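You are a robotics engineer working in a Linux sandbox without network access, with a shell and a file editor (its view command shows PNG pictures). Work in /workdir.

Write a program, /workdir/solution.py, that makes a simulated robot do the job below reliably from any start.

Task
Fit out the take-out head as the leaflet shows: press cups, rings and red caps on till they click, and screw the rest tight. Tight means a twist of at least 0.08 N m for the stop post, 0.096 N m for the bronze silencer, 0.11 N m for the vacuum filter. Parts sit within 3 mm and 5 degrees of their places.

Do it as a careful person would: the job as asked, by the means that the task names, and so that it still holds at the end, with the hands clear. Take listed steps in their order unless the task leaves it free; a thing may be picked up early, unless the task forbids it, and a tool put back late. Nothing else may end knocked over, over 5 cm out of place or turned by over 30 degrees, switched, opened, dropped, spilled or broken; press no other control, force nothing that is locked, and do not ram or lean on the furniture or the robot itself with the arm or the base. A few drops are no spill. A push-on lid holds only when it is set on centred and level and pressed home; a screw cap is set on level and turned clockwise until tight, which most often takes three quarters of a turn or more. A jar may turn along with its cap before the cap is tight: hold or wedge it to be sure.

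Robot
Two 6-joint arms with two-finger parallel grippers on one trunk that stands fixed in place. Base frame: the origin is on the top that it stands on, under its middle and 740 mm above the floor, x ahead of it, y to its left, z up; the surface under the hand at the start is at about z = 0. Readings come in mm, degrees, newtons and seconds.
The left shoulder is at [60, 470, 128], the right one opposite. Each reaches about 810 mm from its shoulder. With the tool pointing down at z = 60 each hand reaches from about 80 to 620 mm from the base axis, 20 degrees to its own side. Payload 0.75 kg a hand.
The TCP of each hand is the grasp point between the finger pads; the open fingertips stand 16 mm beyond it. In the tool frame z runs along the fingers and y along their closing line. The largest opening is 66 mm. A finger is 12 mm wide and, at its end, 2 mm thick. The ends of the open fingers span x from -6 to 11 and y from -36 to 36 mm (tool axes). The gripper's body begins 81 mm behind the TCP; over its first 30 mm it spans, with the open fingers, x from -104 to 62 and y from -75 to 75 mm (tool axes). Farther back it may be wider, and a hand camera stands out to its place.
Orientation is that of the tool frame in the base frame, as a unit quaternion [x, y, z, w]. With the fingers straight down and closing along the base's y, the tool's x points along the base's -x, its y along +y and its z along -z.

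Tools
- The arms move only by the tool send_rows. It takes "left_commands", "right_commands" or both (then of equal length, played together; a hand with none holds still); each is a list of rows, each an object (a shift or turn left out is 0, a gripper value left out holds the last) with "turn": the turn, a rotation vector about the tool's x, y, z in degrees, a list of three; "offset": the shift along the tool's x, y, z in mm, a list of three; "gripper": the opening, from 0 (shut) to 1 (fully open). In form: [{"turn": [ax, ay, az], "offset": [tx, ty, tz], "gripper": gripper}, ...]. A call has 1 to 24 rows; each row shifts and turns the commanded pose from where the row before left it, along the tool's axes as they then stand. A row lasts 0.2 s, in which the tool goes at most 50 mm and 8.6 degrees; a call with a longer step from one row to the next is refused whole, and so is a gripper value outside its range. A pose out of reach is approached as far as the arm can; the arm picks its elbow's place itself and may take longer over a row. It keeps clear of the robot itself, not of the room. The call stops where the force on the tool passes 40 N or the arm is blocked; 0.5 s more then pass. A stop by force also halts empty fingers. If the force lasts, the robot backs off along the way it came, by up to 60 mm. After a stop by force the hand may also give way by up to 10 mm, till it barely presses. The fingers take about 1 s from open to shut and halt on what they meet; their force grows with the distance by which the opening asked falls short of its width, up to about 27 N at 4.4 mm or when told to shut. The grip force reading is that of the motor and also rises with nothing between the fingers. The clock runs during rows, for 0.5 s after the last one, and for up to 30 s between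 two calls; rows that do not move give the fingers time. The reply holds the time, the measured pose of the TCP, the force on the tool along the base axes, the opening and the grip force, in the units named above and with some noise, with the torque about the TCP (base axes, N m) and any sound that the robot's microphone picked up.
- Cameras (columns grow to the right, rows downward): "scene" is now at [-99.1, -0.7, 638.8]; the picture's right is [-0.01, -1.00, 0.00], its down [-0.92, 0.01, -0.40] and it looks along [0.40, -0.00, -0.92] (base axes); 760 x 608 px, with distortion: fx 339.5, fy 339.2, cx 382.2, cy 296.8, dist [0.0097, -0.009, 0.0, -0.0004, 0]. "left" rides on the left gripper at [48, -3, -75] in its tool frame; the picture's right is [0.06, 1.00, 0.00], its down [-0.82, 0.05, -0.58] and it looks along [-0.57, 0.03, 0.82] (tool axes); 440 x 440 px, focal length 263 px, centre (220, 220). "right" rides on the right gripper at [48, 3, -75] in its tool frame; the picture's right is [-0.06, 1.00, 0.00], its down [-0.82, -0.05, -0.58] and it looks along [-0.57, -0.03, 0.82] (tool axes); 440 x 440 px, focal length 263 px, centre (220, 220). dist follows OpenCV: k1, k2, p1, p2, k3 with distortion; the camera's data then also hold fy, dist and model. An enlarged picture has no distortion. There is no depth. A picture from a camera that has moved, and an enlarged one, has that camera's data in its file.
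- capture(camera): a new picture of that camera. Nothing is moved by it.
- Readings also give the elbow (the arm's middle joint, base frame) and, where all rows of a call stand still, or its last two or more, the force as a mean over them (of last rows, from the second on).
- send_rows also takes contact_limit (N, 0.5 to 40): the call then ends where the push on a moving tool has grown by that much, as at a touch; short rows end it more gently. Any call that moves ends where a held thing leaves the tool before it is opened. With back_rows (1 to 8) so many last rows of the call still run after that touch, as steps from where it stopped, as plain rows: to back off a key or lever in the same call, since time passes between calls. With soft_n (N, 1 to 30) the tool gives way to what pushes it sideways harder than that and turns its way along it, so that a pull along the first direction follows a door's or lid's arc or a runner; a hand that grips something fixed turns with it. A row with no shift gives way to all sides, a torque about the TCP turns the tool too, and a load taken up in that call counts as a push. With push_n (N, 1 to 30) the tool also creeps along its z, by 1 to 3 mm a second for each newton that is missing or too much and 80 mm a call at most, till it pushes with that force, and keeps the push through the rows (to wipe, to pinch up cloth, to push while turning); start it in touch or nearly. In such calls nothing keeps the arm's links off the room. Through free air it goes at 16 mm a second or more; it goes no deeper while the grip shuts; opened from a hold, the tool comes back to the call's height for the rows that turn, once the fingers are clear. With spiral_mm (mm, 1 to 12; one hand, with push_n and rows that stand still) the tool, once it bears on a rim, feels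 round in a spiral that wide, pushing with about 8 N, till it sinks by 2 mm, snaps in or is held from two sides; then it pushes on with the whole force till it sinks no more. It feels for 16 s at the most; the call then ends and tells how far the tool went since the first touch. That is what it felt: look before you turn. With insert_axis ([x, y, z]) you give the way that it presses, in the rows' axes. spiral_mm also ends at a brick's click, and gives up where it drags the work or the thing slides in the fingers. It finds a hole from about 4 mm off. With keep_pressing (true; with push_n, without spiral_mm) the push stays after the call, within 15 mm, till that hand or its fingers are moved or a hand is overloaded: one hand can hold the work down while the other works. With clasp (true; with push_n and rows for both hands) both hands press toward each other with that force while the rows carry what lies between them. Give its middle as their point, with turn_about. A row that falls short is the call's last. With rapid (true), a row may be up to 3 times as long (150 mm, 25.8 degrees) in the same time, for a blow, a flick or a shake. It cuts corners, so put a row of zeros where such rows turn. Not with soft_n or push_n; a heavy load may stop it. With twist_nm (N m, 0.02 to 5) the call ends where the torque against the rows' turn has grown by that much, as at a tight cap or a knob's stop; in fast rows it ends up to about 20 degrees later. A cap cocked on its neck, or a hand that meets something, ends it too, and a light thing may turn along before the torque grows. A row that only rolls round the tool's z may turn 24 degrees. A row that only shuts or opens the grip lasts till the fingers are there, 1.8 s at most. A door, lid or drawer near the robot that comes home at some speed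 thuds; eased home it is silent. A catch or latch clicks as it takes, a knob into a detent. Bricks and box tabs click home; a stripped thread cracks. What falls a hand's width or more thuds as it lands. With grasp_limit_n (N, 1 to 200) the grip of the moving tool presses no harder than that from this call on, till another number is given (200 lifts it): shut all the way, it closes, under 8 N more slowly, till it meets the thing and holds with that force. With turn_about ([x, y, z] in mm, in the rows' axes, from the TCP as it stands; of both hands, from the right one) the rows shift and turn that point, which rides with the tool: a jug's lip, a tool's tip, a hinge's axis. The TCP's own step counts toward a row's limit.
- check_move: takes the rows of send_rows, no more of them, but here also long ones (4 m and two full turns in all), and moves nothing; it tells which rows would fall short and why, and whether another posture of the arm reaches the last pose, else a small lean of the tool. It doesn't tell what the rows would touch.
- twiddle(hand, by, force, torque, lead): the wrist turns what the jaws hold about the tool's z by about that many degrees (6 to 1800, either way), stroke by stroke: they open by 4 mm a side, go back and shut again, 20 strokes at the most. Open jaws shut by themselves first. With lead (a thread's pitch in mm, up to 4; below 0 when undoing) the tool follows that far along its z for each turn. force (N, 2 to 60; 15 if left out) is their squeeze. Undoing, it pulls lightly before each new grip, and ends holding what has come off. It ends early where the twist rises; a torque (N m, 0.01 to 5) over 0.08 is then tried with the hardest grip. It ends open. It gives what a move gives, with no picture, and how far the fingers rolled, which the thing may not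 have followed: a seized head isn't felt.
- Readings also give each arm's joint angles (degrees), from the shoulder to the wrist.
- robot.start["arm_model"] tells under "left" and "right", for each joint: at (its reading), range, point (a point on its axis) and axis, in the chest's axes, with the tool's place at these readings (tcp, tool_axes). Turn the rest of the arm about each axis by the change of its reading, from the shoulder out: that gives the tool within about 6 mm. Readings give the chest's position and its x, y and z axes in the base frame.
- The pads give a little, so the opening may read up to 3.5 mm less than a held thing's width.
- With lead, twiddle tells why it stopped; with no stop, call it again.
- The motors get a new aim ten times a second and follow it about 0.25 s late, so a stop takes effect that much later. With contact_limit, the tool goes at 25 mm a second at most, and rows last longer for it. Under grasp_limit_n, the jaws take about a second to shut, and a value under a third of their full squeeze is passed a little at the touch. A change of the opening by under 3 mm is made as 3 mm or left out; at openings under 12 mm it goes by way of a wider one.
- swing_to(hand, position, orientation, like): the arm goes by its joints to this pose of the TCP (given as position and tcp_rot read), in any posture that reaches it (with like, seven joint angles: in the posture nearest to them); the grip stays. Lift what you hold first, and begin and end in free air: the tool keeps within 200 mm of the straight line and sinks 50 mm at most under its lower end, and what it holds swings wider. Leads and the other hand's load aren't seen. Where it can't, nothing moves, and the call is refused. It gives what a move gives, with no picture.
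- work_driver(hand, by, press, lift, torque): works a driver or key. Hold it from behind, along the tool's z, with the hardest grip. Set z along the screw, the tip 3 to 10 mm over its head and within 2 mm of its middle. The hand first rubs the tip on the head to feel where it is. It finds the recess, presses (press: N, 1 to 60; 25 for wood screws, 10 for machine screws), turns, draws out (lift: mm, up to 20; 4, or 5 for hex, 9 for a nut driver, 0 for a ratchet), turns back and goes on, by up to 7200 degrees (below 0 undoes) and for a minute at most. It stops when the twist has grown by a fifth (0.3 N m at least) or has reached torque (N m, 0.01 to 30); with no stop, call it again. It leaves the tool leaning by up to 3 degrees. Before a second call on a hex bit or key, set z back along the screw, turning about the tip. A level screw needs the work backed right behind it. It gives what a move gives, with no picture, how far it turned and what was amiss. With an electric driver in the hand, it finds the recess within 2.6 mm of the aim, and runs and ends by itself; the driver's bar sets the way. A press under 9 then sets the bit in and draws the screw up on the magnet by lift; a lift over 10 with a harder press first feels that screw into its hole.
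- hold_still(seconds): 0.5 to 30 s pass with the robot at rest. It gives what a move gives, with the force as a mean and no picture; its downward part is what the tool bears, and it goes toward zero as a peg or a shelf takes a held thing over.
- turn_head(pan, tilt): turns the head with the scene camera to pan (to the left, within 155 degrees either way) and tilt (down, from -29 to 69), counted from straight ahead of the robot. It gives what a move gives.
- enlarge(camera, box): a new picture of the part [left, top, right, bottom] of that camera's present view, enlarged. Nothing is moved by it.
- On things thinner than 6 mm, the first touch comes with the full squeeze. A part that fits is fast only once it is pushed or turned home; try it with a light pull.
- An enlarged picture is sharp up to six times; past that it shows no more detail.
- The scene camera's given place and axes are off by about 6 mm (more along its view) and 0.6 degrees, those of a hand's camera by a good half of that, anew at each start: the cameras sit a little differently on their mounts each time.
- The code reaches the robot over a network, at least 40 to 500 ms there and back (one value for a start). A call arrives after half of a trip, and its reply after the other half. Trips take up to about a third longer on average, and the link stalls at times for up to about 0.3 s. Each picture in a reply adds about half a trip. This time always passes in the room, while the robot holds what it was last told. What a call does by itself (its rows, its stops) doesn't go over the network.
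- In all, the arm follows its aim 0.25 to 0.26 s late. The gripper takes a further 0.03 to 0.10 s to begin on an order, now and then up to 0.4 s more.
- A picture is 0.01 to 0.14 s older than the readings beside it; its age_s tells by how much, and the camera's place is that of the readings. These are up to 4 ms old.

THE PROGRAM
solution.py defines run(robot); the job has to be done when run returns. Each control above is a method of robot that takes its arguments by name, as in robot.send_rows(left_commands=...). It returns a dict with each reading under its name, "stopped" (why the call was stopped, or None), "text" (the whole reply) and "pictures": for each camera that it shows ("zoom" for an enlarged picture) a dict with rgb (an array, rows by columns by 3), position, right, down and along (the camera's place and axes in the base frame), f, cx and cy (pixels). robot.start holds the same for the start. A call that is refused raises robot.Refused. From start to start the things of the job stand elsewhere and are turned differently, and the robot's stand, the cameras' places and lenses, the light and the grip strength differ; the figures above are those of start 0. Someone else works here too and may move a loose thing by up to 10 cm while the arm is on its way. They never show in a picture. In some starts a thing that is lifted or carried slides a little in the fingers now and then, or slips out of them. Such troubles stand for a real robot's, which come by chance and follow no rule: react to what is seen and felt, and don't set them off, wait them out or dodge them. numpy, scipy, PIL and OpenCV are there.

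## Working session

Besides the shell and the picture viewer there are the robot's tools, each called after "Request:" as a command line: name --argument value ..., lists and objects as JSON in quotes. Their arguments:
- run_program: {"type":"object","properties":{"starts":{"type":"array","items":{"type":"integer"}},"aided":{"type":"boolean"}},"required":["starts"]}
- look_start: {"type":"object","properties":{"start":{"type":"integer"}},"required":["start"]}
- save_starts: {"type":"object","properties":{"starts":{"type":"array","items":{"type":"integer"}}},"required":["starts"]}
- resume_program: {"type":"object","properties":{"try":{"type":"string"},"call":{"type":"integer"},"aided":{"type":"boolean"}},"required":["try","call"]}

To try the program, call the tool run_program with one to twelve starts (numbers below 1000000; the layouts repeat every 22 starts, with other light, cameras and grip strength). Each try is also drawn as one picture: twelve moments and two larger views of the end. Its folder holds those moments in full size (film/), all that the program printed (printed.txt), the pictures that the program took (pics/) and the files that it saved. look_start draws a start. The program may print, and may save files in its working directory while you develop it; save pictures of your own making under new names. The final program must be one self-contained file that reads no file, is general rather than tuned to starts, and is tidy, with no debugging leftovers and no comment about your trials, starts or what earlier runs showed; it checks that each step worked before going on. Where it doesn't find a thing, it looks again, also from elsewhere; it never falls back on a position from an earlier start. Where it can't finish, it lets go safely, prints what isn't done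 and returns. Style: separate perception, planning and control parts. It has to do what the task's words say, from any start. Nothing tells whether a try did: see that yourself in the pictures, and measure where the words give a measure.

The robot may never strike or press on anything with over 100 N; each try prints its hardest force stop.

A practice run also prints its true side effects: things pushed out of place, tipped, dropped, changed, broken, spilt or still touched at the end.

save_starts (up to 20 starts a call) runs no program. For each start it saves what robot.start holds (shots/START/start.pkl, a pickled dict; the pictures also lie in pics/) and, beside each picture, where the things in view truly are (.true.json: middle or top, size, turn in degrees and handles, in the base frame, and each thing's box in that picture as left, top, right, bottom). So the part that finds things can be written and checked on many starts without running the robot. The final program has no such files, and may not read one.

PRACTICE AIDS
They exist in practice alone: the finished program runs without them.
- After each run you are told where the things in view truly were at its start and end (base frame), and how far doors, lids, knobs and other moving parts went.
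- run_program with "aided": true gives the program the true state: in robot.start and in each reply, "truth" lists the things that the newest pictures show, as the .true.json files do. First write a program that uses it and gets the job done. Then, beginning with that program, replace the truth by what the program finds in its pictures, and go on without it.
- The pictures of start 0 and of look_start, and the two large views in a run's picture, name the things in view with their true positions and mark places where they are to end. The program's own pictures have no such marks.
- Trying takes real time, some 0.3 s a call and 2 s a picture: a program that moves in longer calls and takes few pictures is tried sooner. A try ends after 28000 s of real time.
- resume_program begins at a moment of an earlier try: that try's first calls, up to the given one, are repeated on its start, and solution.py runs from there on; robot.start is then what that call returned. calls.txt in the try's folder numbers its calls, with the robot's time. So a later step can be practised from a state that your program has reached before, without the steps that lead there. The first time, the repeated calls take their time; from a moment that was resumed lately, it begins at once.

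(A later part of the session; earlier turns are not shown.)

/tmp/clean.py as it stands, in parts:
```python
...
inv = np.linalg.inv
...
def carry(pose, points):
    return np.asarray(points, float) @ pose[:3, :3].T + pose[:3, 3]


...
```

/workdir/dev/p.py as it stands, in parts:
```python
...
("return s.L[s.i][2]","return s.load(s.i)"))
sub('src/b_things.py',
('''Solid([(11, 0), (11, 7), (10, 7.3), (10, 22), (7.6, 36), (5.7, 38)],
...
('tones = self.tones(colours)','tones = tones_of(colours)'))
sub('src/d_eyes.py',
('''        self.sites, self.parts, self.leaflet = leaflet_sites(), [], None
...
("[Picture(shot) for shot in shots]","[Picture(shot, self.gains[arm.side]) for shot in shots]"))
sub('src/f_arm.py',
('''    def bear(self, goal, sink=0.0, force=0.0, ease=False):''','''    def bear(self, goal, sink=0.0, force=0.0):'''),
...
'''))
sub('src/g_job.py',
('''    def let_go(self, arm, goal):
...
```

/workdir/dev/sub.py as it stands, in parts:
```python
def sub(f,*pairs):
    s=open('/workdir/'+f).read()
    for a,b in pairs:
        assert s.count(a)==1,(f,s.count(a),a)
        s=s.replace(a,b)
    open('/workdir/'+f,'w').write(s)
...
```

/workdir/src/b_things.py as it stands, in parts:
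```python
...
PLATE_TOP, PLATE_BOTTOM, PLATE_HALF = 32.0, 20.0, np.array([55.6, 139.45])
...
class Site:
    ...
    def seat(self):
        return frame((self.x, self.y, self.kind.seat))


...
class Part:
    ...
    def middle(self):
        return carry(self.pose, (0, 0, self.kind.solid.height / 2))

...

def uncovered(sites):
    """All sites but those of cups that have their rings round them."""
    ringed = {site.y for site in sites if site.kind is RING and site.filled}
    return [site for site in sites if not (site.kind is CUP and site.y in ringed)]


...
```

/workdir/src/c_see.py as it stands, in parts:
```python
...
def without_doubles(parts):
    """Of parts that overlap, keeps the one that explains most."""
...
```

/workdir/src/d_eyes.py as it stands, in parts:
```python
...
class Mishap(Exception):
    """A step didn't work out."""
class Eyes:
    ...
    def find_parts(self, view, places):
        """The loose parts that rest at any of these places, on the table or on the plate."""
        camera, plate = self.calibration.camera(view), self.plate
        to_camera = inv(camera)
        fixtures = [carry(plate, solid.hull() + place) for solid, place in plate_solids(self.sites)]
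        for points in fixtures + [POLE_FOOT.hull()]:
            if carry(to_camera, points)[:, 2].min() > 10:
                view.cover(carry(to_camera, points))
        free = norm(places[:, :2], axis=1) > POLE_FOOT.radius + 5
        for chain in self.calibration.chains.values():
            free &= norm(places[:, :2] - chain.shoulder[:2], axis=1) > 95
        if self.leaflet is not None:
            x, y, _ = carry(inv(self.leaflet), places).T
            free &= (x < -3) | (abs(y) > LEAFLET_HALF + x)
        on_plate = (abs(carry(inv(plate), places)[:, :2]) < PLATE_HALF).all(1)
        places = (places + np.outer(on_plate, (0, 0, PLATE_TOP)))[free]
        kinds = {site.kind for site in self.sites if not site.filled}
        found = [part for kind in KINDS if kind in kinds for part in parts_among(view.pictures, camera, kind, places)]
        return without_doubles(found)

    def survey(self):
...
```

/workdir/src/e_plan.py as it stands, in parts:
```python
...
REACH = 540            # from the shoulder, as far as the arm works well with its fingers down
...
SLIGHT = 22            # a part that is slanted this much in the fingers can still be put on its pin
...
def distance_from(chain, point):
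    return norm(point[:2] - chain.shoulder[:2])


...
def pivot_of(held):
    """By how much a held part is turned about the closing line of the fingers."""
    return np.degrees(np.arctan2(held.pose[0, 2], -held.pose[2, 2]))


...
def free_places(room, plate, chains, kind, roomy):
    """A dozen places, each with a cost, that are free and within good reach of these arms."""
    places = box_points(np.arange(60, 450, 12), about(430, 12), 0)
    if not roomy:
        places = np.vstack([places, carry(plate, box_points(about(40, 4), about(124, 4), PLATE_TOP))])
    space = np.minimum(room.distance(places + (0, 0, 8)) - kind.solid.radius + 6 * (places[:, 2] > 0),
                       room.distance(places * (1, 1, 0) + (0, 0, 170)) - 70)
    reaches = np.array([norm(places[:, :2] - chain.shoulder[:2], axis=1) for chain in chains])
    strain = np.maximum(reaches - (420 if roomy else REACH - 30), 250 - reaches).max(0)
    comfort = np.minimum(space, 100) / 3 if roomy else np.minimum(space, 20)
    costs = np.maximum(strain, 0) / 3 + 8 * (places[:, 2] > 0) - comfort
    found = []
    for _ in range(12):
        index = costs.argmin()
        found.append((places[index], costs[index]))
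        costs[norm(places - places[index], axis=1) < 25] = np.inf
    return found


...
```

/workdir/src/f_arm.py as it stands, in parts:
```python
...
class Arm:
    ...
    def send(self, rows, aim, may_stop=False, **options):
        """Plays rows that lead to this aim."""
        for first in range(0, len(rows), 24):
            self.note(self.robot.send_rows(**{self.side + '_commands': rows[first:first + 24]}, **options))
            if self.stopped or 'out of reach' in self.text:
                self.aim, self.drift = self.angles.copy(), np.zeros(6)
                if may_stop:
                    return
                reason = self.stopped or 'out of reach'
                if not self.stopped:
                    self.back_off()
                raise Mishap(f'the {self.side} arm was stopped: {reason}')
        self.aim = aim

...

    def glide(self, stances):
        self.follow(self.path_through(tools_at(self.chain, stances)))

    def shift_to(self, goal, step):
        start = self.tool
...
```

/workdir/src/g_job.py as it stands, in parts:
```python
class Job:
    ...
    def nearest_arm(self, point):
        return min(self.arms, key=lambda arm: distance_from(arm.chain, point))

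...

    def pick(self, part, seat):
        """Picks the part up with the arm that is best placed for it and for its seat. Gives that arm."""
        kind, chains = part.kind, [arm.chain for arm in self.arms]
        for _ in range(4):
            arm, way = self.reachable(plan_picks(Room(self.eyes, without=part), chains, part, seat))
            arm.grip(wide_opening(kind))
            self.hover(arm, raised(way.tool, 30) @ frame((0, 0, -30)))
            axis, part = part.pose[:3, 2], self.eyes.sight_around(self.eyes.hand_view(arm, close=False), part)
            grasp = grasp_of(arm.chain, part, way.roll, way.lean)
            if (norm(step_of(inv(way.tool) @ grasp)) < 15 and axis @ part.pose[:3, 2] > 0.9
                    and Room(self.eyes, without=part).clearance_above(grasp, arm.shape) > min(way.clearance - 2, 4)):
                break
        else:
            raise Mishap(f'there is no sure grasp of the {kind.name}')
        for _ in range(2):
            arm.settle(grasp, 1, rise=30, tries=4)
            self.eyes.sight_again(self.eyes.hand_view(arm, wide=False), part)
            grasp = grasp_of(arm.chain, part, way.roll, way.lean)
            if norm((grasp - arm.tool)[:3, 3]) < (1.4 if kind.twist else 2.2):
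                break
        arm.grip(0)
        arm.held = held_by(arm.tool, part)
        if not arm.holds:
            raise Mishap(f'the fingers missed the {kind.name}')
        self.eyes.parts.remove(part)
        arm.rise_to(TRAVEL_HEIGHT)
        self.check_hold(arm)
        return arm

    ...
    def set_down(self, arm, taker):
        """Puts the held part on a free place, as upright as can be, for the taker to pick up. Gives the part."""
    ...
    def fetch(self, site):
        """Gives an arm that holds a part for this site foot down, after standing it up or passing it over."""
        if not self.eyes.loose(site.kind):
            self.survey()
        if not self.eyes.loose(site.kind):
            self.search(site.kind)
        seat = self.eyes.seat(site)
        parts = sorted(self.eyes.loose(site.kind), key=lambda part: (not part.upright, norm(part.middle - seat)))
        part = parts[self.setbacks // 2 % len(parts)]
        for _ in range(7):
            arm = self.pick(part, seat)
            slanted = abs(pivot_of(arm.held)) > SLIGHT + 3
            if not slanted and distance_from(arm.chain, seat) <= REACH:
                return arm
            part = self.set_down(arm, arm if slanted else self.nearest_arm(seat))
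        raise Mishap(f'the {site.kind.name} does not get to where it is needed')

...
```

View /workdir/runs/037_start665/film.png

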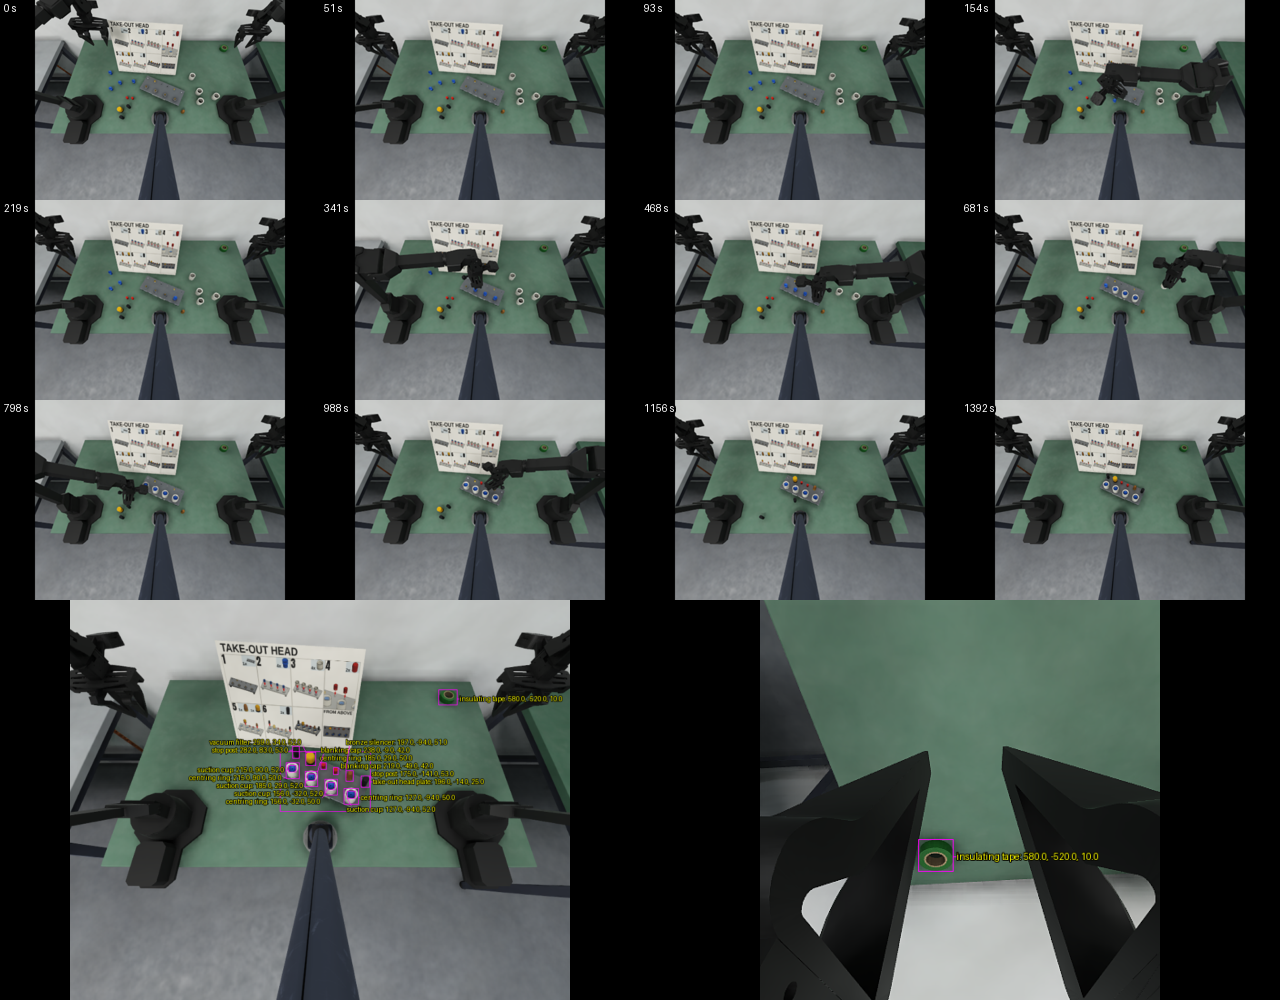

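```bash
cd /workdir; cp -r src src_bak_0815; cat dev/sub.py; cat b.sh; grep -n "pick\b\|def pick\|'pick'" dev/dbg.py | head
python3 - <<'E'
import sys; sys.path.insert(0,'dev')
from sub import sub
sub('src/d_eyes.py',
("""        on_plate = (abs(carry(inv(plate), places)[:, :2]) < PLATE_HALF).all(1)
        places = (places + np.outer(on_plate, (0, 0, PLATE_TOP)))[free]
""","""        places = (places + np.outer(over_plate(plate, places), (0, 0, PLATE_TOP)))[free]
"""),
("""        return without_doubles(found)
""","""        return without_doubles(part for part in found if over_plate(plate, part.middle) == (part.middle[2] > PLATE_TOP))
"""))
sub('src/b_things.py',
('''def uncovered(sites):''','''def over_plate(plate, points):
    return (abs(carry(inv(plate), points)[..., :2]) < PLATE_HALF).all(-1)


def uncovered(sites):'''))
sub('src/e_plan.py',
("""    costs = np.maximum(strain, 0) / 3 + 8 * (places[:, 2] > 0) - comfort
""","""    costs = np.maximum(strain, 0) / 3 + np.maximum(reaches.max(0) - REACH, 0) + 8 * (places[:, 2] > 0) - comfort
"""))
sub('src/f_arm.py',
("""                raise Mishap(f'the {self.side} arm was stopped: {reason}')
""","""                raise Mishap(f'{self.side} arm: {reason}')
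"""),
("""    def glide(self, stances):
""","""    def glide(self, stances):
        \"\"\"Goes through these stances. A drift that a nearly straight wrist has blown up doesn't hold elsewhere.\"\"\"
        self.drift = self.drift.clip(-2.5, 2.5)
"""))
sub('src/g_job.py',
('''    def pick(self, part, seat):
        """Picks the part up with the arm that is best placed for it and for its seat. Gives that arm."""
        kind, chains = part.kind, [arm.chain for arm in self.arms]
''','''    def pick(self, part, seat, arms):
        """Picks the part up with that of these arms which is best placed for it and for its seat. Gives that arm."""
        kind, chains = part.kind, [arm.chain for arm in arms]
'''),
('''        part = parts[self.setbacks // 2 % len(parts)]
        for _ in range(7):
            arm = self.pick(part, seat)
            slanted = abs(pivot_of(arm.held)) > SLIGHT + 3
            if not slanted and distance_from(arm.chain, seat) <= REACH:
                return arm
            part = self.set_down(arm, arm if slanted else self.nearest_arm(seat))
''','''        part, takers, nearest = parts[self.setbacks // 2 % len(parts)], self.arms, self.nearest_arm(seat)
        for _ in range(7):
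            arm = self.pick(part, seat, takers)
            if abs(pivot_of(arm.held)) > SLIGHT + 3:
                part, takers = self.set_down(arm, arm), self.arms
            elif arm is not nearest and distance_from(arm.chain, seat) > REACH:
                part, takers = self.set_down(arm, nearest), [nearest]
            else:
                return arm
'''))
E
awk 'length>120{print FILENAME": "FNR}' src/*.py; grep -n "pick" dev/dbg.py dev/faults.py
```

```text
def sub(f,*pairs):
    s=open('/workdir/'+f).read()
    for a,b in pairs:
        assert s.count(a)==1,(f,s.count(a),a)
        s=s.replace(a,b)
    open('/workdir/'+f,'w').write(s)
def cut(f,a,b,new):
    s=open('/workdir/'+f).read(); i=s.index(a); j=s.index(b,i) if b else len(s)
    open('/workdir/'+f,'w').write(s[:i]+new+s[j:])
cd /workdir && cat src/*.py dev/dbg.py "$@" > solution.py && python3 -c "import ast;ast.parse(open('solution.py').read())"
35:wrap(Job, 'pick', before=lambda j, p, s: pp(p), after=lambda a, j, p, s: '%s w %.1f held %s pivot %.0f' % (a.side, a.opening, a.held.pose[:3, 3], pivot_of(a.held)))
dev/dbg.py:3:import pickle, time, functools, traceback
dev/dbg.py:35:wrap(Job, 'pick', before=lambda j, p, s: pp(p), after=lambda a, j, p, s: '%s w %.1f held %s pivot %.0f' % (a.side, a.opening, a.held.pose[:3, 3], pivot_of(a.held)))
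dev/dbg.py:62:            open('trace.txt', 'w').write('\n'.join(TRACE) + '\n'); pickle.dump(LOG, open('log.pkl', 'wb'))
```

```bash
cd /workdir; sed -i 's/before=lambda j, p, s: pp(p), after=lambda a, j, p, s:/before=lambda j, p, s, t: pp(p), after=lambda a, j, p, s, t:/' dev/dbg.py; ./b.sh; grep -h "Setback" runs/0{2[1-9],3[0-9]}_start*/printed.txt | sort | uniq -c | sort -rn | head -30; ls -d runs/0{2[1-9],3[0-9]}_start* | wc -l
```

```text
     27 Setback: there is no clear way for a hand
     19 Setback: the stop post is not where it was
     10 Setback: the suction cup is not where it was
     10 Setback: the suction cup has slipped out of the fingers
     10 Setback: the blanking cap has slipped out of the fingers
      9 Setback: the centring ring has slipped out of the fingers
      8 Setback: the right arm was stopped: out of reach
      7 Setback: the vacuum filter has slipped out of the fingers
      7 Setback: the stop post has slipped out of the fingers
      6 Setback: the vacuum filter is not where it was
      6 Setback: the centring ring is not home
      6 Setback: the bronze silencer has slipped out of the fingers
      5 Setback: the blanking cap is not home
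      5 Setback: no loose bronze silencer is to be seen
      4 Setback: the suction cup is not between the fingers
      4 Setback: the centring ring is not where it was
      3 Setback: the suction cup is not home
      3 Setback: the stop post is not on its pin
      3 Setback: the fingers are off the bronze silencer
      2 Setback: the plate is not where it was
      2 Setback: the fingers are off the stop post
      2 Setback: the centring ring is not between the fingers
      2 Setback: the bronze silencer is not where it was
      2 Setback: the bronze silencer is not on its pin
      1 Setback: the vacuum filter is not on its pin
      1 Setback: the vacuum filter does not get to where it is needed
      1 Setback: the stop post is not between the fingers
      1 Setback: the right arm was stopped: stopped in row 9 (right hand): the held thing left the tool; the commanded pose is now the measured one
      1 Setback: the right arm was stopped: stopped in row 9 (right hand): the force on the tool passed its limit at 40 N (the readings are from after the stop); the commanded pose is now the measured one
      1 Setback: the centring ring does not get to where it is needed
95
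```

Request:
run_program --starts '[888,910,885,881,883,886,889,891,893,895,897,901]'

```text
start 888: the program ran to its end; ended at 1516 s after 830 calls; force stops 0; side effects: none; picture: runs/038_start888/film.png
truly, at the start (base frame, mm): take-out head plate middle [179.0, 61.0, 25.0], turned -99.0 degrees; suction cup middle [213.0, 458.0, 13.0], turned -66.0 degrees; centring ring middle [183.0, -187.0, 18.0], turned -88.0 degrees; suction cup middle [371.0, 302.0, 13.0], turned -89.0 degrees; centring ring middle [184.0, -249.0, 18.0], turned -115.0 degrees; suction cup middle [120.0, 309.0, 13.0], turned -69.0 degrees; centring ring middle [243.0, -153.0, 18.0], turned -82.0 degrees; suction cup middle [292.0, 266.0, 13.0], turned -87.0 degrees; centring ring middle [176.0, -315.0, 18.0], turned -103.0 degrees; blanking cap middle [147.0, 252.0, 10.0], turned -129.0 degrees; stop post middle [30.0, 210.0, 21.0], turned -85.0 degrees; blanking cap middle [192.0, 244.0, 10.0], turned -108.0 degrees; stop post middle [61.0, 155.0, 21.0], turned -104.0 degrees; bronze silencer middle [12.0, -77.0, 19.0], turned -85.0 degrees; vacuum filter middle [71.0, 271.0, 20.0], turned -109.0 degrees; insulating tape middle [580.0, -470.0, 10.0], turned -90.0 degrees
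truly, at the end (base frame, mm): take-out head plate middle [181.0, 61.0, 25.0], turned -99.0 degrees; suction cup middle [168.0, 166.0, 52.0], turned -132.0 degrees; centring ring middle [148.0, 31.0, 50.0], turned -87.0 degrees; suction cup middle [158.0, 99.0, 52.0], turned -152.0 degrees; centring ring middle [158.0, 99.0, 50.0], turned 77.0 degrees; suction cup middle [148.0, 31.0, 52.0], turned -92.0 degrees; centring ring middle [138.0, -36.0, 50.0], turned -60.0 degrees; suction cup middle [138.0, -36.0, 52.0], turned -172.0 degrees; centring ring middle [168.0, 166.0, 50.0], turned 117.0 degrees; blanking cap middle [220.0, 77.0, 42.0], turned -129.0 degrees; stop post middle [235.0, 178.0, 53.0], turned 103.0 degrees; blanking cap middle [213.0, 34.0, 42.0], turned -135.0 degrees; stop post middle [198.0, -67.0, 53.0], turned -135.0 degrees; bronze silencer middle [206.0, -16.0, 51.0], turned -51.0 degrees; vacuum filter middle [227.0, 125.0, 52.0], turned 64.0 degrees; insulating tape middle [580.0, -470.0, 10.0], turned -90.0 degrees
Setback: the centring ring is not between the fingers
The bronze silencer took a twist of 0.23 N m; 0.096 are needed.
The vacuum filter took a twist of 0.19 N m; 0.11 are needed.
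The stop post took a twist of 0.12 N m; 0.08 are needed.
The stop post took a twist of 0.17 N m; 0.08 are needed.
The take-out head is fitted out.
cpu 64 s

start 910: the program ran to its end; ended at 1099 s after 750 calls; force stops 0; side effects: none; picture: runs/038_start910/film.png
truly, at the start (base frame, mm): take-out head plate middle [179.0, 61.0, 25.0], turned -99.0 degrees; suction cup middle [213.0, 458.0, 13.0], turned -66.0 degrees; centring ring middle [183.0, -187.0, 18.0], turned -88.0 degrees; suction cup middle [371.0, 302.0, 13.0], turned -89.0 degrees; centring ring middle [184.0, -249.0, 18.0], turned -115.0 degrees; suction cup middle [120.0, 309.0, 13.0], turned -69.0 degrees; centring ring middle [243.0, -153.0, 18.0], turned -82.0 degrees; suction cup middle [292.0, 266.0, 13.0], turned -87.0 degrees; centring ring middle [176.0, -315.0, 18.0], turned -103.0 degrees; blanking cap middle [147.0, 252.0, 10.0], turned -129.0 degrees; stop post middle [30.0, 210.0, 21.0], turned -85.0 degrees; blanking cap middle [192.0, 244.0, 10.0], turned -108.0 degrees; stop post middle [61.0, 155.0, 21.0], turned -104.0 degrees; bronze silencer middle [12.0, -77.0, 19.0], turned -85.0 degrees; vacuum filter middle [71.0, 271.0, 20.0], turned -109.0 degrees; insulating tape middle [580.0, -470.0, 10.0], turned -90.0 degrees
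truly, at the end (base frame, mm): take-out head plate middle [182.0, 59.0, 25.0], turned -99.0 degrees; suction cup middle [171.0, 165.0, 52.0], turned -132.0 degrees; centring ring middle [138.0, -37.0, 50.0], turned -75.0 degrees; suction cup middle [160.0, 98.0, 52.0], turned -168.0 degrees; centring ring middle [160.0, 98.0, 50.0], turned 77.0 degrees; suction cup middle [149.0, 31.0, 52.0], turned -93.0 degrees; centring ring middle [149.0, 31.0, 50.0], turned -61.0 degrees; suction cup middle [138.0, -37.0, 52.0], turned -114.0 degrees; centring ring middle [171.0, 165.0, 50.0], turned 118.0 degrees; blanking cap middle [221.0, 75.0, 42.0], turned -131.0 degrees; stop post middle [238.0, 176.0, 53.0], turned 102.0 degrees; blanking cap middle [214.0, 32.0, 42.0], turned -136.0 degrees; stop post middle [198.0, -69.0, 53.0], turned -135.0 degrees; bronze silencer middle [206.0, -17.0, 51.0], turned -29.0 degrees; vacuum filter middle [229.0, 123.0, 52.0], turned 65.0 degrees; insulating tape middle [580.0, -470.0, 10.0], turned -90.0 degrees
Setback: the suction cup is not between the fingers
The bronze silencer took a twist of 0.18 N m; 0.096 are needed.
The vacuum filter took a twist of 0.24 N m; 0.11 are needed.
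The stop post took a twist of 0.15 N m; 0.08 are needed.
The stop post took a twist of 0.13 N m; 0.08 are needed.
The take-out head is fitted out.
cpu 51 s

start 885: the program ran to its end; ended at 1609 s after 793 calls; force stops 0; side effects: none; picture: runs/038_start885/film.png
truly, at the start (base frame, mm): take-out head plate middle [191.0, -12.0, 25.0], turned -115.0 degrees; suction cup middle [334.0, 361.0, 13.0], turned -120.0 degrees; centring ring middle [115.0, -256.0, 18.0], turned -106.0 degrees; suction cup middle [205.0, 334.0, 13.0], turned -70.0 degrees; centring ring middle [183.0, -259.0, 18.0], turned -93.0 degrees; suction cup middle [252.0, 278.0, 13.0], turned -76.0 degrees; centring ring middle [302.0, -226.0, 18.0], turned -82.0 degrees; suction cup middle [263.0, 185.0, 13.0], turned -108.0 degrees; centring ring middle [149.0, -363.0, 18.0], turned -87.0 degrees; blanking cap middle [138.0, 182.0, 10.0], turned -96.0 degrees; stop post middle [11.0, 231.0, 21.0], turned -99.0 degrees; blanking cap middle [141.0, 218.0, 10.0], turned -123.0 degrees; stop post middle [79.0, 198.0, 21.0], turned -72.0 degrees; bronze silencer middle [48.0, -142.0, 19.0], turned -109.0 degrees; vacuum filter middle [59.0, 248.0, 20.0], turned -75.0 degrees; leaflet middle [436.0, 90.0, 133.0], turned -95.0 degrees
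truly, at the end (base frame, mm): take-out head plate middle [196.0, -13.0, 25.0], turned -115.0 degrees; suction cup middle [214.0, 92.0, 52.0], turned 164.0 degrees; centring ring middle [127.0, -93.0, 50.0], turned -76.0 degrees; suction cup middle [185.0, 30.0, 52.0], turned -105.0 degrees; centring ring middle [214.0, 92.0, 50.0], turned -41.0 degrees; suction cup middle [156.0, -31.0, 52.0], turned -112.0 degrees; centring ring middle [156.0, -31.0, 50.0], turned -33.0 degrees; suction cup middle [127.0, -93.0, 52.0], turned 9.0 degrees; centring ring middle [185.0, 30.0, 50.0], turned -59.0 degrees; blanking cap middle [219.0, -48.0, 42.0], turned -95.0 degrees; stop post middle [281.0, 84.0, 53.0], turned -46.0 degrees; blanking cap middle [238.0, -8.0, 42.0], turned -117.0 degrees; stop post middle [176.0, -140.0, 53.0], turned 53.0 degrees; bronze silencer middle [198.0, -93.0, 51.0], turned 32.0 degrees; vacuum filter middle [258.0, 35.0, 52.0], turned 140.0 degrees; insulating tape middle [580.0, -520.0, 10.0], turned -90.0 degrees
The bronze silencer took a twist of 0.19 N m; 0.096 are needed.
The vacuum filter took a twist of 0.17 N m; 0.11 are needed.
The stop post took a twist of 0.18 N m; 0.08 are needed.
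The stop post took a twist of 0.24 N m; 0.08 are needed.
The take-out head is fitted out.
cpu 51 s

start 881: the program ran to its end; ended at 1103 s after 736 calls; force stops 0; side effects: none; picture: runs/038_start881/film.png
truly, at the start (base frame, mm): take-out head plate middle [197.0, -23.0, 25.0], turned -93.0 degrees; suction cup middle [325.0, 345.0, 13.0], turned -105.0 degrees; centring ring middle [118.0, -306.0, 18.0], turned -89.0 degrees; suction cup middle [167.0, 322.0, 13.0], turned -97.0 degrees; centring ring middle [174.0, -323.0, 18.0], turned -94.0 degrees; suction cup middle [146.0, 223.0, 13.0], turned -99.0 degrees; centring ring middle [246.0, -222.0, 18.0], turned -65.0 degrees; suction cup middle [226.0, 176.0, 13.0], turned -72.0 degrees; centring ring middle [257.0, -339.0, 18.0], turned -67.0 degrees; blanking cap middle [219.0, 260.0, 10.0], turned -122.0 degrees; stop post middle [86.0, 252.0, 21.0], turned -81.0 degrees; blanking cap middle [102.0, 213.0, 10.0], turned -69.0 degrees; stop post middle [39.0, 131.0, 21.0], turned -66.0 degrees; bronze silencer middle [101.0, -171.0, 19.0], turned -89.0 degrees; vacuum filter middle [308.0, 180.0, 20.0], turned -68.0 degrees; leaflet middle [446.0, -180.0, 133.0], turned -85.0 degrees
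truly, at the end (base frame, mm): take-out head plate middle [201.0, -25.0, 25.0], turned -93.0 degrees; suction cup middle [178.0, 78.0, 52.0], turned -153.0 degrees; centring ring middle [171.0, -57.0, 50.0], turned -31.0 degrees; suction cup middle [175.0, 11.0, 52.0], turned -120.0 degrees; centring ring middle [175.0, 11.0, 50.0], turned -68.0 degrees; suction cup middle [171.0, -57.0, 52.0], turned -153.0 degrees; centring ring middle [167.0, -125.0, 50.0], turned -40.0 degrees; suction cup middle [167.0, -125.0, 52.0], turned 45.0 degrees; centring ring middle [178.0, 78.0, 50.0], turned -126.0 degrees; blanking cap middle [238.0, -5.0, 42.0], turned -126.0 degrees; stop post middle [243.0, 97.0, 53.0], turned 89.0 degrees; blanking cap middle [235.0, -49.0, 42.0], turned 80.0 degrees; stop post middle [230.0, -151.0, 53.0], turned -153.0 degrees; bronze silencer middle [233.0, -99.0, 51.0], turned 68.0 degrees; vacuum filter middle [240.0, 43.0, 52.0], turned 69.0 degrees; leaflet middle [446.0, -180.0, 133.0], turned -85.0 degrees
The bronze silencer took a twist of 0.18 N m; 0.096 are needed.
The vacuum filter took a twist of 0.17 N m; 0.11 are needed.
The stop post took a twist of 0.15 N m; 0.08 are needed.
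The stop post took a twist of 0.14 N m; 0.08 are needed.
The take-out head is fitted out.
cpu 50 s

start 883: the program ran to its end; ended at 1263 s after 834 calls; force stops 0; side effects: none; picture: runs/038_start883/film.png
truly, at the start (base frame, mm): take-out head plate middle [180.0, -80.0, 25.0], turned -66.0 degrees; suction cup middle [233.0, 369.0, 13.0], turned -61.0 degrees; centring ring middle [152.0, -288.0, 18.0], turned -87.0 degrees; suction cup middle [316.0, 278.0, 13.0], turned -110.0 degrees; centring ring middle [67.0, -341.0, 18.0], turned -92.0 degrees; suction cup middle [265.0, 267.0, 13.0], turned -120.0 degrees; centring ring middle [220.0, -276.0, 18.0], turned -64.0 degrees; suction cup middle [246.0, 161.0, 13.0], turned -119.0 degrees; centring ring middle [282.0, -377.0, 18.0], turned -123.0 degrees; blanking cap middle [322.0, 190.0, 10.0], turned -72.0 degrees; stop post middle [146.0, 213.0, 21.0], turned -63.0 degrees; blanking cap middle [117.0, 161.0, 10.0], turned -91.0 degrees; stop post middle [1.0, 120.0, 21.0], turned -107.0 degrees; bronze silencer middle [71.0, -268.0, 19.0], turned -98.0 degrees; vacuum filter middle [45.0, 164.0, 20.0], turned -87.0 degrees; insulating tape middle [580.0, -570.0, 10.0], turned -90.0 degrees
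truly, at the end (base frame, mm): take-out head plate middle [186.0, -79.0, 25.0], turned -67.0 degrees; suction cup middle [120.0, 3.0, 52.0], turned -115.0 degrees; centring ring middle [174.0, -121.0, 50.0], turned -76.0 degrees; suction cup middle [174.0, -121.0, 52.0], turned -171.0 degrees; centring ring middle [147.0, -59.0, 50.0], turned -96.0 degrees; suction cup middle [147.0, -59.0, 52.0], turned 176.0 degrees; centring ring middle [201.0, -184.0, 50.0], turned -50.0 degrees; suction cup middle [201.0, -184.0, 52.0], turned -177.0 degrees; centring ring middle [120.0, 3.0, 50.0], turned -31.0 degrees; blanking cap middle [211.0, -44.0, 42.0], turned -130.0 degrees; stop post middle [170.0, 49.0, 53.0], turned 83.0 degrees; blanking cap middle [228.0, -85.0, 42.0], turned -128.0 degrees; stop post middle [269.0, -178.0, 53.0], turned 23.0 degrees; bronze silencer middle [248.0, -131.0, 51.0], turned 33.0 degrees; vacuum filter middle [191.0, 0.0, 52.0], turned 84.0 degrees; insulating tape middle [580.0, -570.0, 10.0], turned -90.0 degrees
Setback: the right arm does not get to its goal
Setback: something holds the right arm back
The bronze silencer took a twist of 0.17 N m; 0.096 are needed.
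The vacuum filter took a twist of 0.21 N m; 0.11 are needed.
The stop post took a twist of 0.18 N m; 0.08 are needed.
The stop post took a twist of 0.23 N m; 0.08 are needed.
The take-out head is fitted out.
cpu 61 s

start 886: the program ran to its end; ended at 1151 s after 758 calls; force stops 0; side effects: none; picture: runs/038_start886/film.png
truly, at the start (base frame, mm): take-out head plate middle [166.0, -37.0, 25.0], turned -88.0 degrees; suction cup middle [371.0, 324.0, 13.0], turned -110.0 degrees; centring ring middle [141.0, -253.0, 18.0], turned -65.0 degrees; suction cup middle [256.0, 278.0, 13.0], turned -85.0 degrees; centring ring middle [163.0, -351.0, 18.0], turned -115.0 degrees; suction cup middle [136.0, 235.0, 13.0], turned -98.0 degrees; centring ring middle [266.0, -259.0, 18.0], turned -75.0 degrees; suction cup middle [248.0, 136.0, 13.0], turned -109.0 degrees; centring ring middle [331.0, -356.0, 18.0], turned -112.0 degrees; blanking cap middle [48.0, 182.0, 10.0], turned -93.0 degrees; stop post middle [37.0, 230.0, 21.0], turned -86.0 degrees; blanking cap middle [198.0, 130.0, 10.0], turned -90.0 degrees; stop post middle [87.0, 172.0, 21.0], turned -68.0 degrees; bronze silencer middle [-6.0, -287.0, 19.0], turned -118.0 degrees; vacuum filter middle [94.0, 312.0, 20.0], turned -67.0 degrees; leaflet middle [456.0, 39.0, 133.0], turned -98.0 degrees
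truly, at the end (base frame, mm): take-out head plate middle [169.0, -39.0, 25.0], turned -89.0 degrees; suction cup middle [140.0, 63.0, 52.0], turned 163.0 degrees; centring ring middle [142.0, -141.0, 50.0], turned -60.0 degrees; suction cup middle [140.0, -5.0, 52.0], turned -121.0 degrees; centring ring middle [140.0, -5.0, 50.0], turned -85.0 degrees; suction cup middle [141.0, -73.0, 52.0], turned -76.0 degrees; centring ring middle [141.0, -73.0, 50.0], turned -43.0 degrees; suction cup middle [142.0, -141.0, 52.0], turned -115.0 degrees; centring ring middle [140.0, 63.0, 50.0], turned -53.0 degrees; blanking cap middle [204.0, -16.0, 42.0], turned -150.0 degrees; stop post middle [203.0, 86.0, 53.0], turned 91.0 degrees; blanking cap middle [205.0, -60.0, 42.0], turned -12.0 degrees; stop post middle [206.0, -162.0, 53.0], turned 98.0 degrees; bronze silencer middle [206.0, -110.0, 51.0], turned -12.0 degrees; vacuum filter middle [204.0, 32.0, 52.0], turned 88.0 degrees; insulating tape middle [580.0, -570.0, 10.0], turned -90.0 degrees
Setback: the suction cup is not between the fingers
The bronze silencer took a twist of 0.32 N m; 0.096 are needed.
The vacuum filter took a twist of 0.22 N m; 0.11 are needed.
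The stop post took a twist of 0.15 N m; 0.08 are needed.
The stop post took a twist of 0.17 N m; 0.08 are needed.
The take-out head is fitted out.
cpu 51 s

start 889: the program ran to its end; ended at 1382 s after 819 calls; force stops 0; side effects: none; picture: runs/038_start889/film.png
truly, at the start (base frame, mm): take-out head plate middle [148.0, -97.0, 25.0], turned -80.0 degrees; suction cup middle [186.0, 351.0, 13.0], turned -104.0 degrees; centring ring middle [179.0, -302.0, 18.0], turned -85.0 degrees; suction cup middle [324.0, 252.0, 13.0], turned -56.0 degrees; centring ring middle [144.0, -365.0, 18.0], turned -104.0 degrees; suction cup middle [250.0, 231.0, 13.0], turned -78.0 degrees; centring ring middle [253.0, -293.0, 18.0], turned -85.0 degrees; suction cup middle [234.0, 108.0, 13.0], turned -80.0 degrees; centring ring middle [280.0, -366.0, 18.0], turned -85.0 degrees; blanking cap middle [234.0, 194.0, 10.0], turned -75.0 degrees; stop post middle [154.0, 100.0, 21.0], turned -82.0 degrees; blanking cap middle [69.0, 77.0, 10.0], turned -56.0 degrees; stop post middle [132.0, 184.0, 21.0], turned -82.0 degrees; bronze silencer middle [-7.0, -267.0, 19.0], turned -110.0 degrees; vacuum filter middle [151.0, 290.0, 20.0], turned -113.0 degrees; insulating tape middle [580.0, -570.0, 10.0], turned -90.0 degrees
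truly, at the end (base frame, mm): take-out head plate middle [152.0, -98.0, 25.0], turned -81.0 degrees; suction cup middle [109.0, -2.0, 52.0], turned -146.0 degrees; centring ring middle [140.0, -203.0, 50.0], turned -66.0 degrees; suction cup middle [120.0, -69.0, 52.0], turned -86.0 degrees; centring ring middle [130.0, -136.0, 50.0], turned -78.0 degrees; suction cup middle [130.0, -136.0, 52.0], turned -51.0 degrees; centring ring middle [109.0, -2.0, 50.0], turned 0.0 degrees; suction cup middle [140.0, -203.0, 52.0], turned -75.0 degrees; centring ring middle [120.0, -69.0, 50.0], turned -58.0 degrees; blanking cap middle [185.0, -71.0, 42.0], turned -83.0 degrees; stop post middle [207.0, -215.0, 53.0], turned 68.0 degrees; blanking cap middle [191.0, -114.0, 42.0], turned -61.0 degrees; stop post middle [169.0, 30.0, 53.0], turned 66.0 degrees; bronze silencer middle [199.0, -164.0, 51.0], turned -3.0 degrees; vacuum filter middle [177.0, -23.0, 52.0], turned 21.0 degrees; insulating tape middle [580.0, -570.0, 10.0], turned -90.0 degrees
The bronze silencer took a twist of 0.21 N m; 0.096 are needed.
The vacuum filter took a twist of 0.28 N m; 0.11 are needed.
The stop post took a twist of 0.14 N m; 0.08 are needed.
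The stop post took a twist of 0.14 N m; 0.08 are needed.
The take-out head is fitted out.
cpu 47 s

start 891: the program ran to its end; ended at 1313 s after 782 calls; force stops 0; side effects: none; picture: runs/038_start891/film.png
truly, at the start (base frame, mm): take-out head plate middle [185.0, -31.0, 25.0], turned -92.0 degrees; suction cup middle [310.0, 414.0, 13.0], turned -94.0 degrees; centring ring middle [112.0, -265.0, 18.0], turned -59.0 degrees; suction cup middle [182.0, 339.0, 13.0], turned -115.0 degrees; centring ring middle [124.0, -338.0, 18.0], turned -59.0 degrees; suction cup middle [331.0, 169.0, 13.0], turned -65.0 degrees; centring ring middle [194.0, -227.0, 18.0], turned -59.0 degrees; suction cup middle [207.0, 163.0, 13.0], turned -97.0 degrees; centring ring middle [210.0, -337.0, 18.0], turned -86.0 degrees; blanking cap middle [140.0, 183.0, 10.0], turned -90.0 degrees; stop post middle [2.0, 243.0, 21.0], turned -81.0 degrees; blanking cap middle [150.0, 136.0, 10.0], turned -114.0 degrees; stop post middle [115.0, 255.0, 21.0], turned -64.0 degrees; bronze silencer middle [-10.0, -159.0, 19.0], turned -104.0 degrees; vacuum filter middle [127.0, 340.0, 20.0], turned -76.0 degrees; insulating tape middle [580.0, -520.0, 10.0], turned -90.0 degrees
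truly, at the end (base frame, mm): take-out head plate middle [188.0, -32.0, 25.0], turned -92.0 degrees; suction cup middle [164.0, 71.0, 52.0], turned -157.0 degrees; centring ring middle [158.0, -65.0, 50.0], turned -59.0 degrees; suction cup middle [161.0, 3.0, 52.0], turned -159.0 degrees; centring ring middle [161.0, 3.0, 50.0], turned -47.0 degrees; suction cup middle [158.0, -65.0, 52.0], turned 47.0 degrees; centring ring middle [155.0, -133.0, 50.0], turned -46.0 degrees; suction cup middle [155.0, -133.0, 52.0], turned -3.0 degrees; centring ring middle [164.0, 71.0, 50.0], turned -115.0 degrees; blanking cap middle [224.0, -11.0, 42.0], turned -101.0 degrees; stop post middle [229.0, 90.0, 53.0], turned 119.0 degrees; blanking cap middle [223.0, -55.0, 42.0], turned -10.0 degrees; stop post middle [218.0, -157.0, 53.0], turned 103.0 degrees; bronze silencer middle [220.0, -105.0, 51.0], turned -5.0 degrees; vacuum filter middle [226.0, 37.0, 52.0], turned -81.0 degrees; insulating tape middle [580.0, -520.0, 10.0], turned -90.0 degrees
The bronze silencer took a twist of 0.15 N m; 0.096 are needed.
The vacuum filter took a twist of 0.20 N m; 0.11 are needed.
The stop post took a twist of 0.14 N m; 0.08 are needed.
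The stop post took a twist of 0.27 N m; 0.08 are needed.
The take-out head is fitted out.
cpu 45 s

start 893: the program ran to its end; ended at 1217 s after 754 calls; force stops 0; side effects: none; picture: runs/038_start893/film.png
truly, at the start (base frame, mm): take-out head plate middle [165.0, -40.0, 25.0], turned -96.0 degrees; suction cup middle [199.0, 381.0, 13.0], turned -100.0 degrees; centring ring middle [143.0, -242.0, 18.0], turned -118.0 degrees; suction cup middle [390.0, 266.0, 13.0], turned -65.0 degrees; centring ring middle [175.0, -306.0, 18.0], turned -99.0 degrees; suction cup middle [269.0, 209.0, 13.0], turned -62.0 degrees; centring ring middle [256.0, -243.0, 18.0], turned -92.0 degrees; suction cup middle [265.0, 81.0, 13.0], turned -91.0 degrees; centring ring middle [302.0, -310.0, 18.0], turned -72.0 degrees; blanking cap middle [226.0, 147.0, 10.0], turned -83.0 degrees; stop post middle [161.0, 271.0, 21.0], turned -68.0 degrees; blanking cap middle [181.0, 144.0, 10.0], turned -89.0 degrees; stop post middle [120.0, 212.0, 21.0], turned -75.0 degrees; bronze silencer middle [-31.0, -213.0, 19.0], turned -68.0 degrees; vacuum filter middle [113.0, 302.0, 20.0], turned -51.0 degrees; leaflet middle [461.0, -2.0, 133.0], turned -109.0 degrees
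truly, at the end (base frame, mm): take-out head plate middle [168.0, -39.0, 25.0], turned -96.0 degrees; suction cup middle [150.0, 66.0, 52.0], turned -144.0 degrees; centring ring middle [129.0, -137.0, 50.0], turned -109.0 degrees; suction cup middle [143.0, -2.0, 52.0], turned -158.0 degrees; centring ring middle [143.0, -2.0, 50.0], turned -73.0 degrees; suction cup middle [136.0, -70.0, 52.0], turned 41.0 degrees; centring ring middle [136.0, -70.0, 50.0], turned -76.0 degrees; suction cup middle [129.0, -137.0, 52.0], turned -23.0 degrees; centring ring middle [150.0, 66.0, 50.0], turned -66.0 degrees; blanking cap middle [206.0, -20.0, 42.0], turned -78.0 degrees; stop post middle [216.0, 81.0, 53.0], turned 74.0 degrees; blanking cap middle [201.0, -64.0, 42.0], turned -51.0 degrees; stop post middle [191.0, -166.0, 53.0], turned 93.0 degrees; bronze silencer middle [196.0, -114.0, 51.0], turned 43.0 degrees; vacuum filter middle [210.0, 27.0, 52.0], turned 99.0 degrees; insulating tape middle [580.0, -570.0, 10.0], turned -90.0 degrees
The bronze silencer took a twist of 0.16 N m; 0.096 are needed.
The vacuum filter took a twist of 0.24 N m; 0.11 are needed.
The stop post took a twist of 0.21 N m; 0.08 are needed.
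The stop post took a twist of 0.12 N m; 0.08 are needed.
The take-out head is fitted out.
cpu 46 s

start 895: the program ran to its end; ended at 1281 s after 747 calls; force stops 0; side effects: none; picture: runs/038_start895/film.png
truly, at the start (base frame, mm): take-out head plate middle [152.0, 2.0, 25.0], turned -100.0 degrees; suction cup middle [354.0, 443.0, 13.0], turned -111.0 degrees; centring ring middle [107.0, -192.0, 18.0], turned -99.0 degrees; suction cup middle [126.0, 289.0, 13.0], turned -84.0 degrees; centring ring middle [132.0, -285.0, 18.0], turned -92.0 degrees; suction cup middle [302.0, 261.0, 13.0], turned -94.0 degrees; centring ring middle [246.0, -192.0, 18.0], turned -70.0 degrees; suction cup middle [239.0, 203.0, 13.0], turned -58.0 degrees; centring ring middle [243.0, -258.0, 18.0], turned -63.0 degrees; blanking cap middle [167.0, 348.0, 10.0], turned -72.0 degrees; stop post middle [127.0, 205.0, 21.0], turned -125.0 degrees; blanking cap middle [210.0, 308.0, 10.0], turned -106.0 degrees; stop post middle [53.0, 244.0, 21.0], turned -115.0 degrees; bronze silencer middle [-18.0, -159.0, 19.0], turned -55.0 degrees; vacuum filter middle [66.0, 306.0, 20.0], turned -54.0 degrees; insulating tape middle [580.0, -470.0, 10.0], turned -90.0 degrees
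truly, at the end (base frame, mm): take-out head plate middle [156.0, 0.0, 25.0], turned -100.0 degrees; suction cup middle [146.0, 105.0, 52.0], turned 178.0 degrees; centring ring middle [111.0, -96.0, 50.0], turned -97.0 degrees; suction cup middle [122.0, -29.0, 52.0], turned -115.0 degrees; centring ring middle [146.0, 105.0, 50.0], turned -150.0 degrees; suction cup middle [134.0, 38.0, 52.0], turned -72.0 degrees; centring ring middle [122.0, -29.0, 50.0], turned -44.0 degrees; suction cup middle [111.0, -96.0, 52.0], turned -49.0 degrees; centring ring middle [134.0, 38.0, 50.0], turned -30.0 degrees; blanking cap middle [195.0, 16.0, 42.0], turned -96.0 degrees; stop post middle [170.0, -128.0, 53.0], turned 43.0 degrees; blanking cap middle [188.0, -28.0, 42.0], turned -134.0 degrees; stop post middle [213.0, 116.0, 53.0], turned 60.0 degrees; bronze silencer middle [179.0, -77.0, 51.0], turned 59.0 degrees; vacuum filter middle [203.0, 63.0, 52.0], turned 117.0 degrees; insulating tape middle [580.0, -470.0, 10.0], turned -90.0 degrees
The bronze silencer took a twist of 0.19 N m; 0.096 are needed.
The vacuum filter took a twist of 0.17 N m; 0.11 are needed.
The stop post took a twist of 0.19 N m; 0.08 are needed.
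The stop post took a twist of 0.15 N m; 0.08 are needed.
The take-out head is fitted out.
cpu 56 s

start 897: the program ran to its end; ended at 1451 s after 783 calls; force stops 0; side effects: none; picture: runs/038_start897/film.png
truly, at the start (base frame, mm): take-out head plate middle [152.0, 3.0, 25.0], turned -74.0 degrees; suction cup middle [279.0, 392.0, 13.0], turned -77.0 degrees; centring ring middle [79.0, -215.0, 18.0], turned -60.0 degrees; suction cup middle [304.0, 260.0, 13.0], turned -74.0 degrees; centring ring middle [52.0, -320.0, 18.0], turned -92.0 degrees; suction cup middle [133.0, 331.0, 13.0], turned -69.0 degrees; centring ring middle [228.0, -195.0, 18.0], turned -85.0 degrees; suction cup middle [131.0, 214.0, 13.0], turned -75.0 degrees; centring ring middle [200.0, -320.0, 18.0], turned -99.0 degrees; blanking cap middle [71.0, 284.0, 10.0], turned -96.0 degrees; stop post middle [-11.0, 175.0, 21.0], turned -71.0 degrees; blanking cap middle [278.0, 163.0, 10.0], turned -65.0 degrees; stop post middle [33.0, 116.0, 21.0], turned -81.0 degrees; bronze silencer middle [117.0, -275.0, 19.0], turned -71.0 degrees; vacuum filter middle [177.0, 382.0, 20.0], turned -107.0 degrees; leaflet middle [467.0, -25.0, 133.0], turned -107.0 degrees
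truly, at the end (base frame, mm): take-out head plate middle [160.0, 4.0, 25.0], turned -74.0 degrees; suction cup middle [105.0, 95.0, 52.0], turned -141.0 degrees; centring ring middle [142.0, -36.0, 50.0], turned -65.0 degrees; suction cup middle [142.0, -36.0, 52.0], turned -116.0 degrees; centring ring middle [124.0, 29.0, 50.0], turned -102.0 degrees; suction cup middle [124.0, 29.0, 52.0], turned -91.0 degrees; centring ring middle [160.0, -102.0, 50.0], turned -68.0 degrees; suction cup middle [160.0, -102.0, 52.0], turned -32.0 degrees; centring ring middle [105.0, 95.0, 50.0], turned 51.0 degrees; blanking cap middle [189.0, 35.0, 42.0], turned -87.0 degrees; stop post middle [161.0, 133.0, 53.0], turned 107.0 degrees; blanking cap middle [201.0, -7.0, 42.0], turned -86.0 degrees; stop post middle [228.0, -106.0, 53.0], turned 162.0 degrees; bronze silencer middle [214.0, -55.0, 51.0], turned 78.0 degrees; vacuum filter middle [176.0, 81.0, 52.0], turned -142.0 degrees; insulating tape middle [580.0, -520.0, 10.0], turned -90.0 degrees
Setback: the suction cup is not where it was
The bronze silencer took a twist of 0.24 N m; 0.096 are needed.
The vacuum filter took a twist of 0.22 N m; 0.11 are needed.
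The stop post took a twist of 0.16 N m; 0.08 are needed.
The stop post took a twist of 0.18 N m; 0.08 are needed.
The take-out head is fitted out.
cpu 55 s

start 901: the program ran to its end; ended at 1568 s after 898 calls; force stops 0; side effects: none; picture: runs/038_start901/film.png
truly, at the start (base frame, mm): take-out head plate middle [175.0, -51.0, 25.0], turned -93.0 degrees; suction cup middle [334.0, 335.0, 13.0], turned -122.0 degrees; centring ring middle [159.0, -264.0, 18.0], turned -99.0 degrees; suction cup middle [216.0, 308.0, 13.0], turned -87.0 degrees; centring ring middle [166.0, -351.0, 18.0], turned -99.0 degrees; suction cup middle [183.0, 121.0, 13.0], turned -105.0 degrees; centring ring middle [341.0, -271.0, 18.0], turned -75.0 degrees; suction cup middle [150.0, 185.0, 13.0], turned -91.0 degrees; centring ring middle [284.0, -392.0, 18.0], turned -60.0 degrees; blanking cap middle [262.0, 204.0, 10.0], turned -77.0 degrees; stop post middle [145.0, 267.0, 21.0], turned -84.0 degrees; blanking cap middle [98.0, 160.0, 10.0], turned -58.0 degrees; stop post middle [105.0, 197.0, 21.0], turned -90.0 degrees; bronze silencer middle [80.0, -270.0, 19.0], turned -128.0 degrees; vacuum filter middle [47.0, 228.0, 20.0], turned -73.0 degrees; leaflet middle [457.0, 44.0, 133.0], turned -105.0 degrees
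truly, at the end (base frame, mm): take-out head plate middle [178.0, -49.0, 25.0], turned -93.0 degrees; suction cup middle [155.0, 54.0, 52.0], turned -176.0 degrees; centring ring middle [145.0, -149.0, 50.0], turned -88.0 degrees; suction cup middle [151.0, -13.0, 52.0], turned -117.0 degrees; centring ring middle [148.0, -81.0, 50.0], turned -70.0 degrees; suction cup middle [148.0, -81.0, 52.0], turned 29.0 degrees; centring ring middle [151.0, -13.0, 50.0], turned -16.0 degrees; suction cup middle [145.0, -149.0, 52.0], turned -111.0 degrees; centring ring middle [155.0, 54.0, 50.0], turned 3.0 degrees; blanking cap middle [215.0, -29.0, 42.0], turned -112.0 degrees; stop post middle [220.0, 73.0, 53.0], turned 66.0 degrees; blanking cap middle [212.0, -73.0, 42.0], turned -35.0 degrees; stop post middle [207.0, -174.0, 53.0], turned 74.0 degrees; bronze silencer middle [210.0, -123.0, 51.0], turned 3.0 degrees; vacuum filter middle [217.0, 19.0, 52.0], turned 99.0 degrees; insulating tape middle [580.0, -570.0, 10.0], turned -90.0 degrees
Setback: the suction cup is not between the fingers
The bronze silencer took a twist of 0.19 N m; 0.096 are needed.
The vacuum filter took a twist of 0.24 N m; 0.11 are needed.
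The stop post took a twist of 0.13 N m; 0.08 are needed.
The stop post took a twist of 0.21 N m; 0.08 are needed.
The take-out head is fitted out.
cpu 62 s
```

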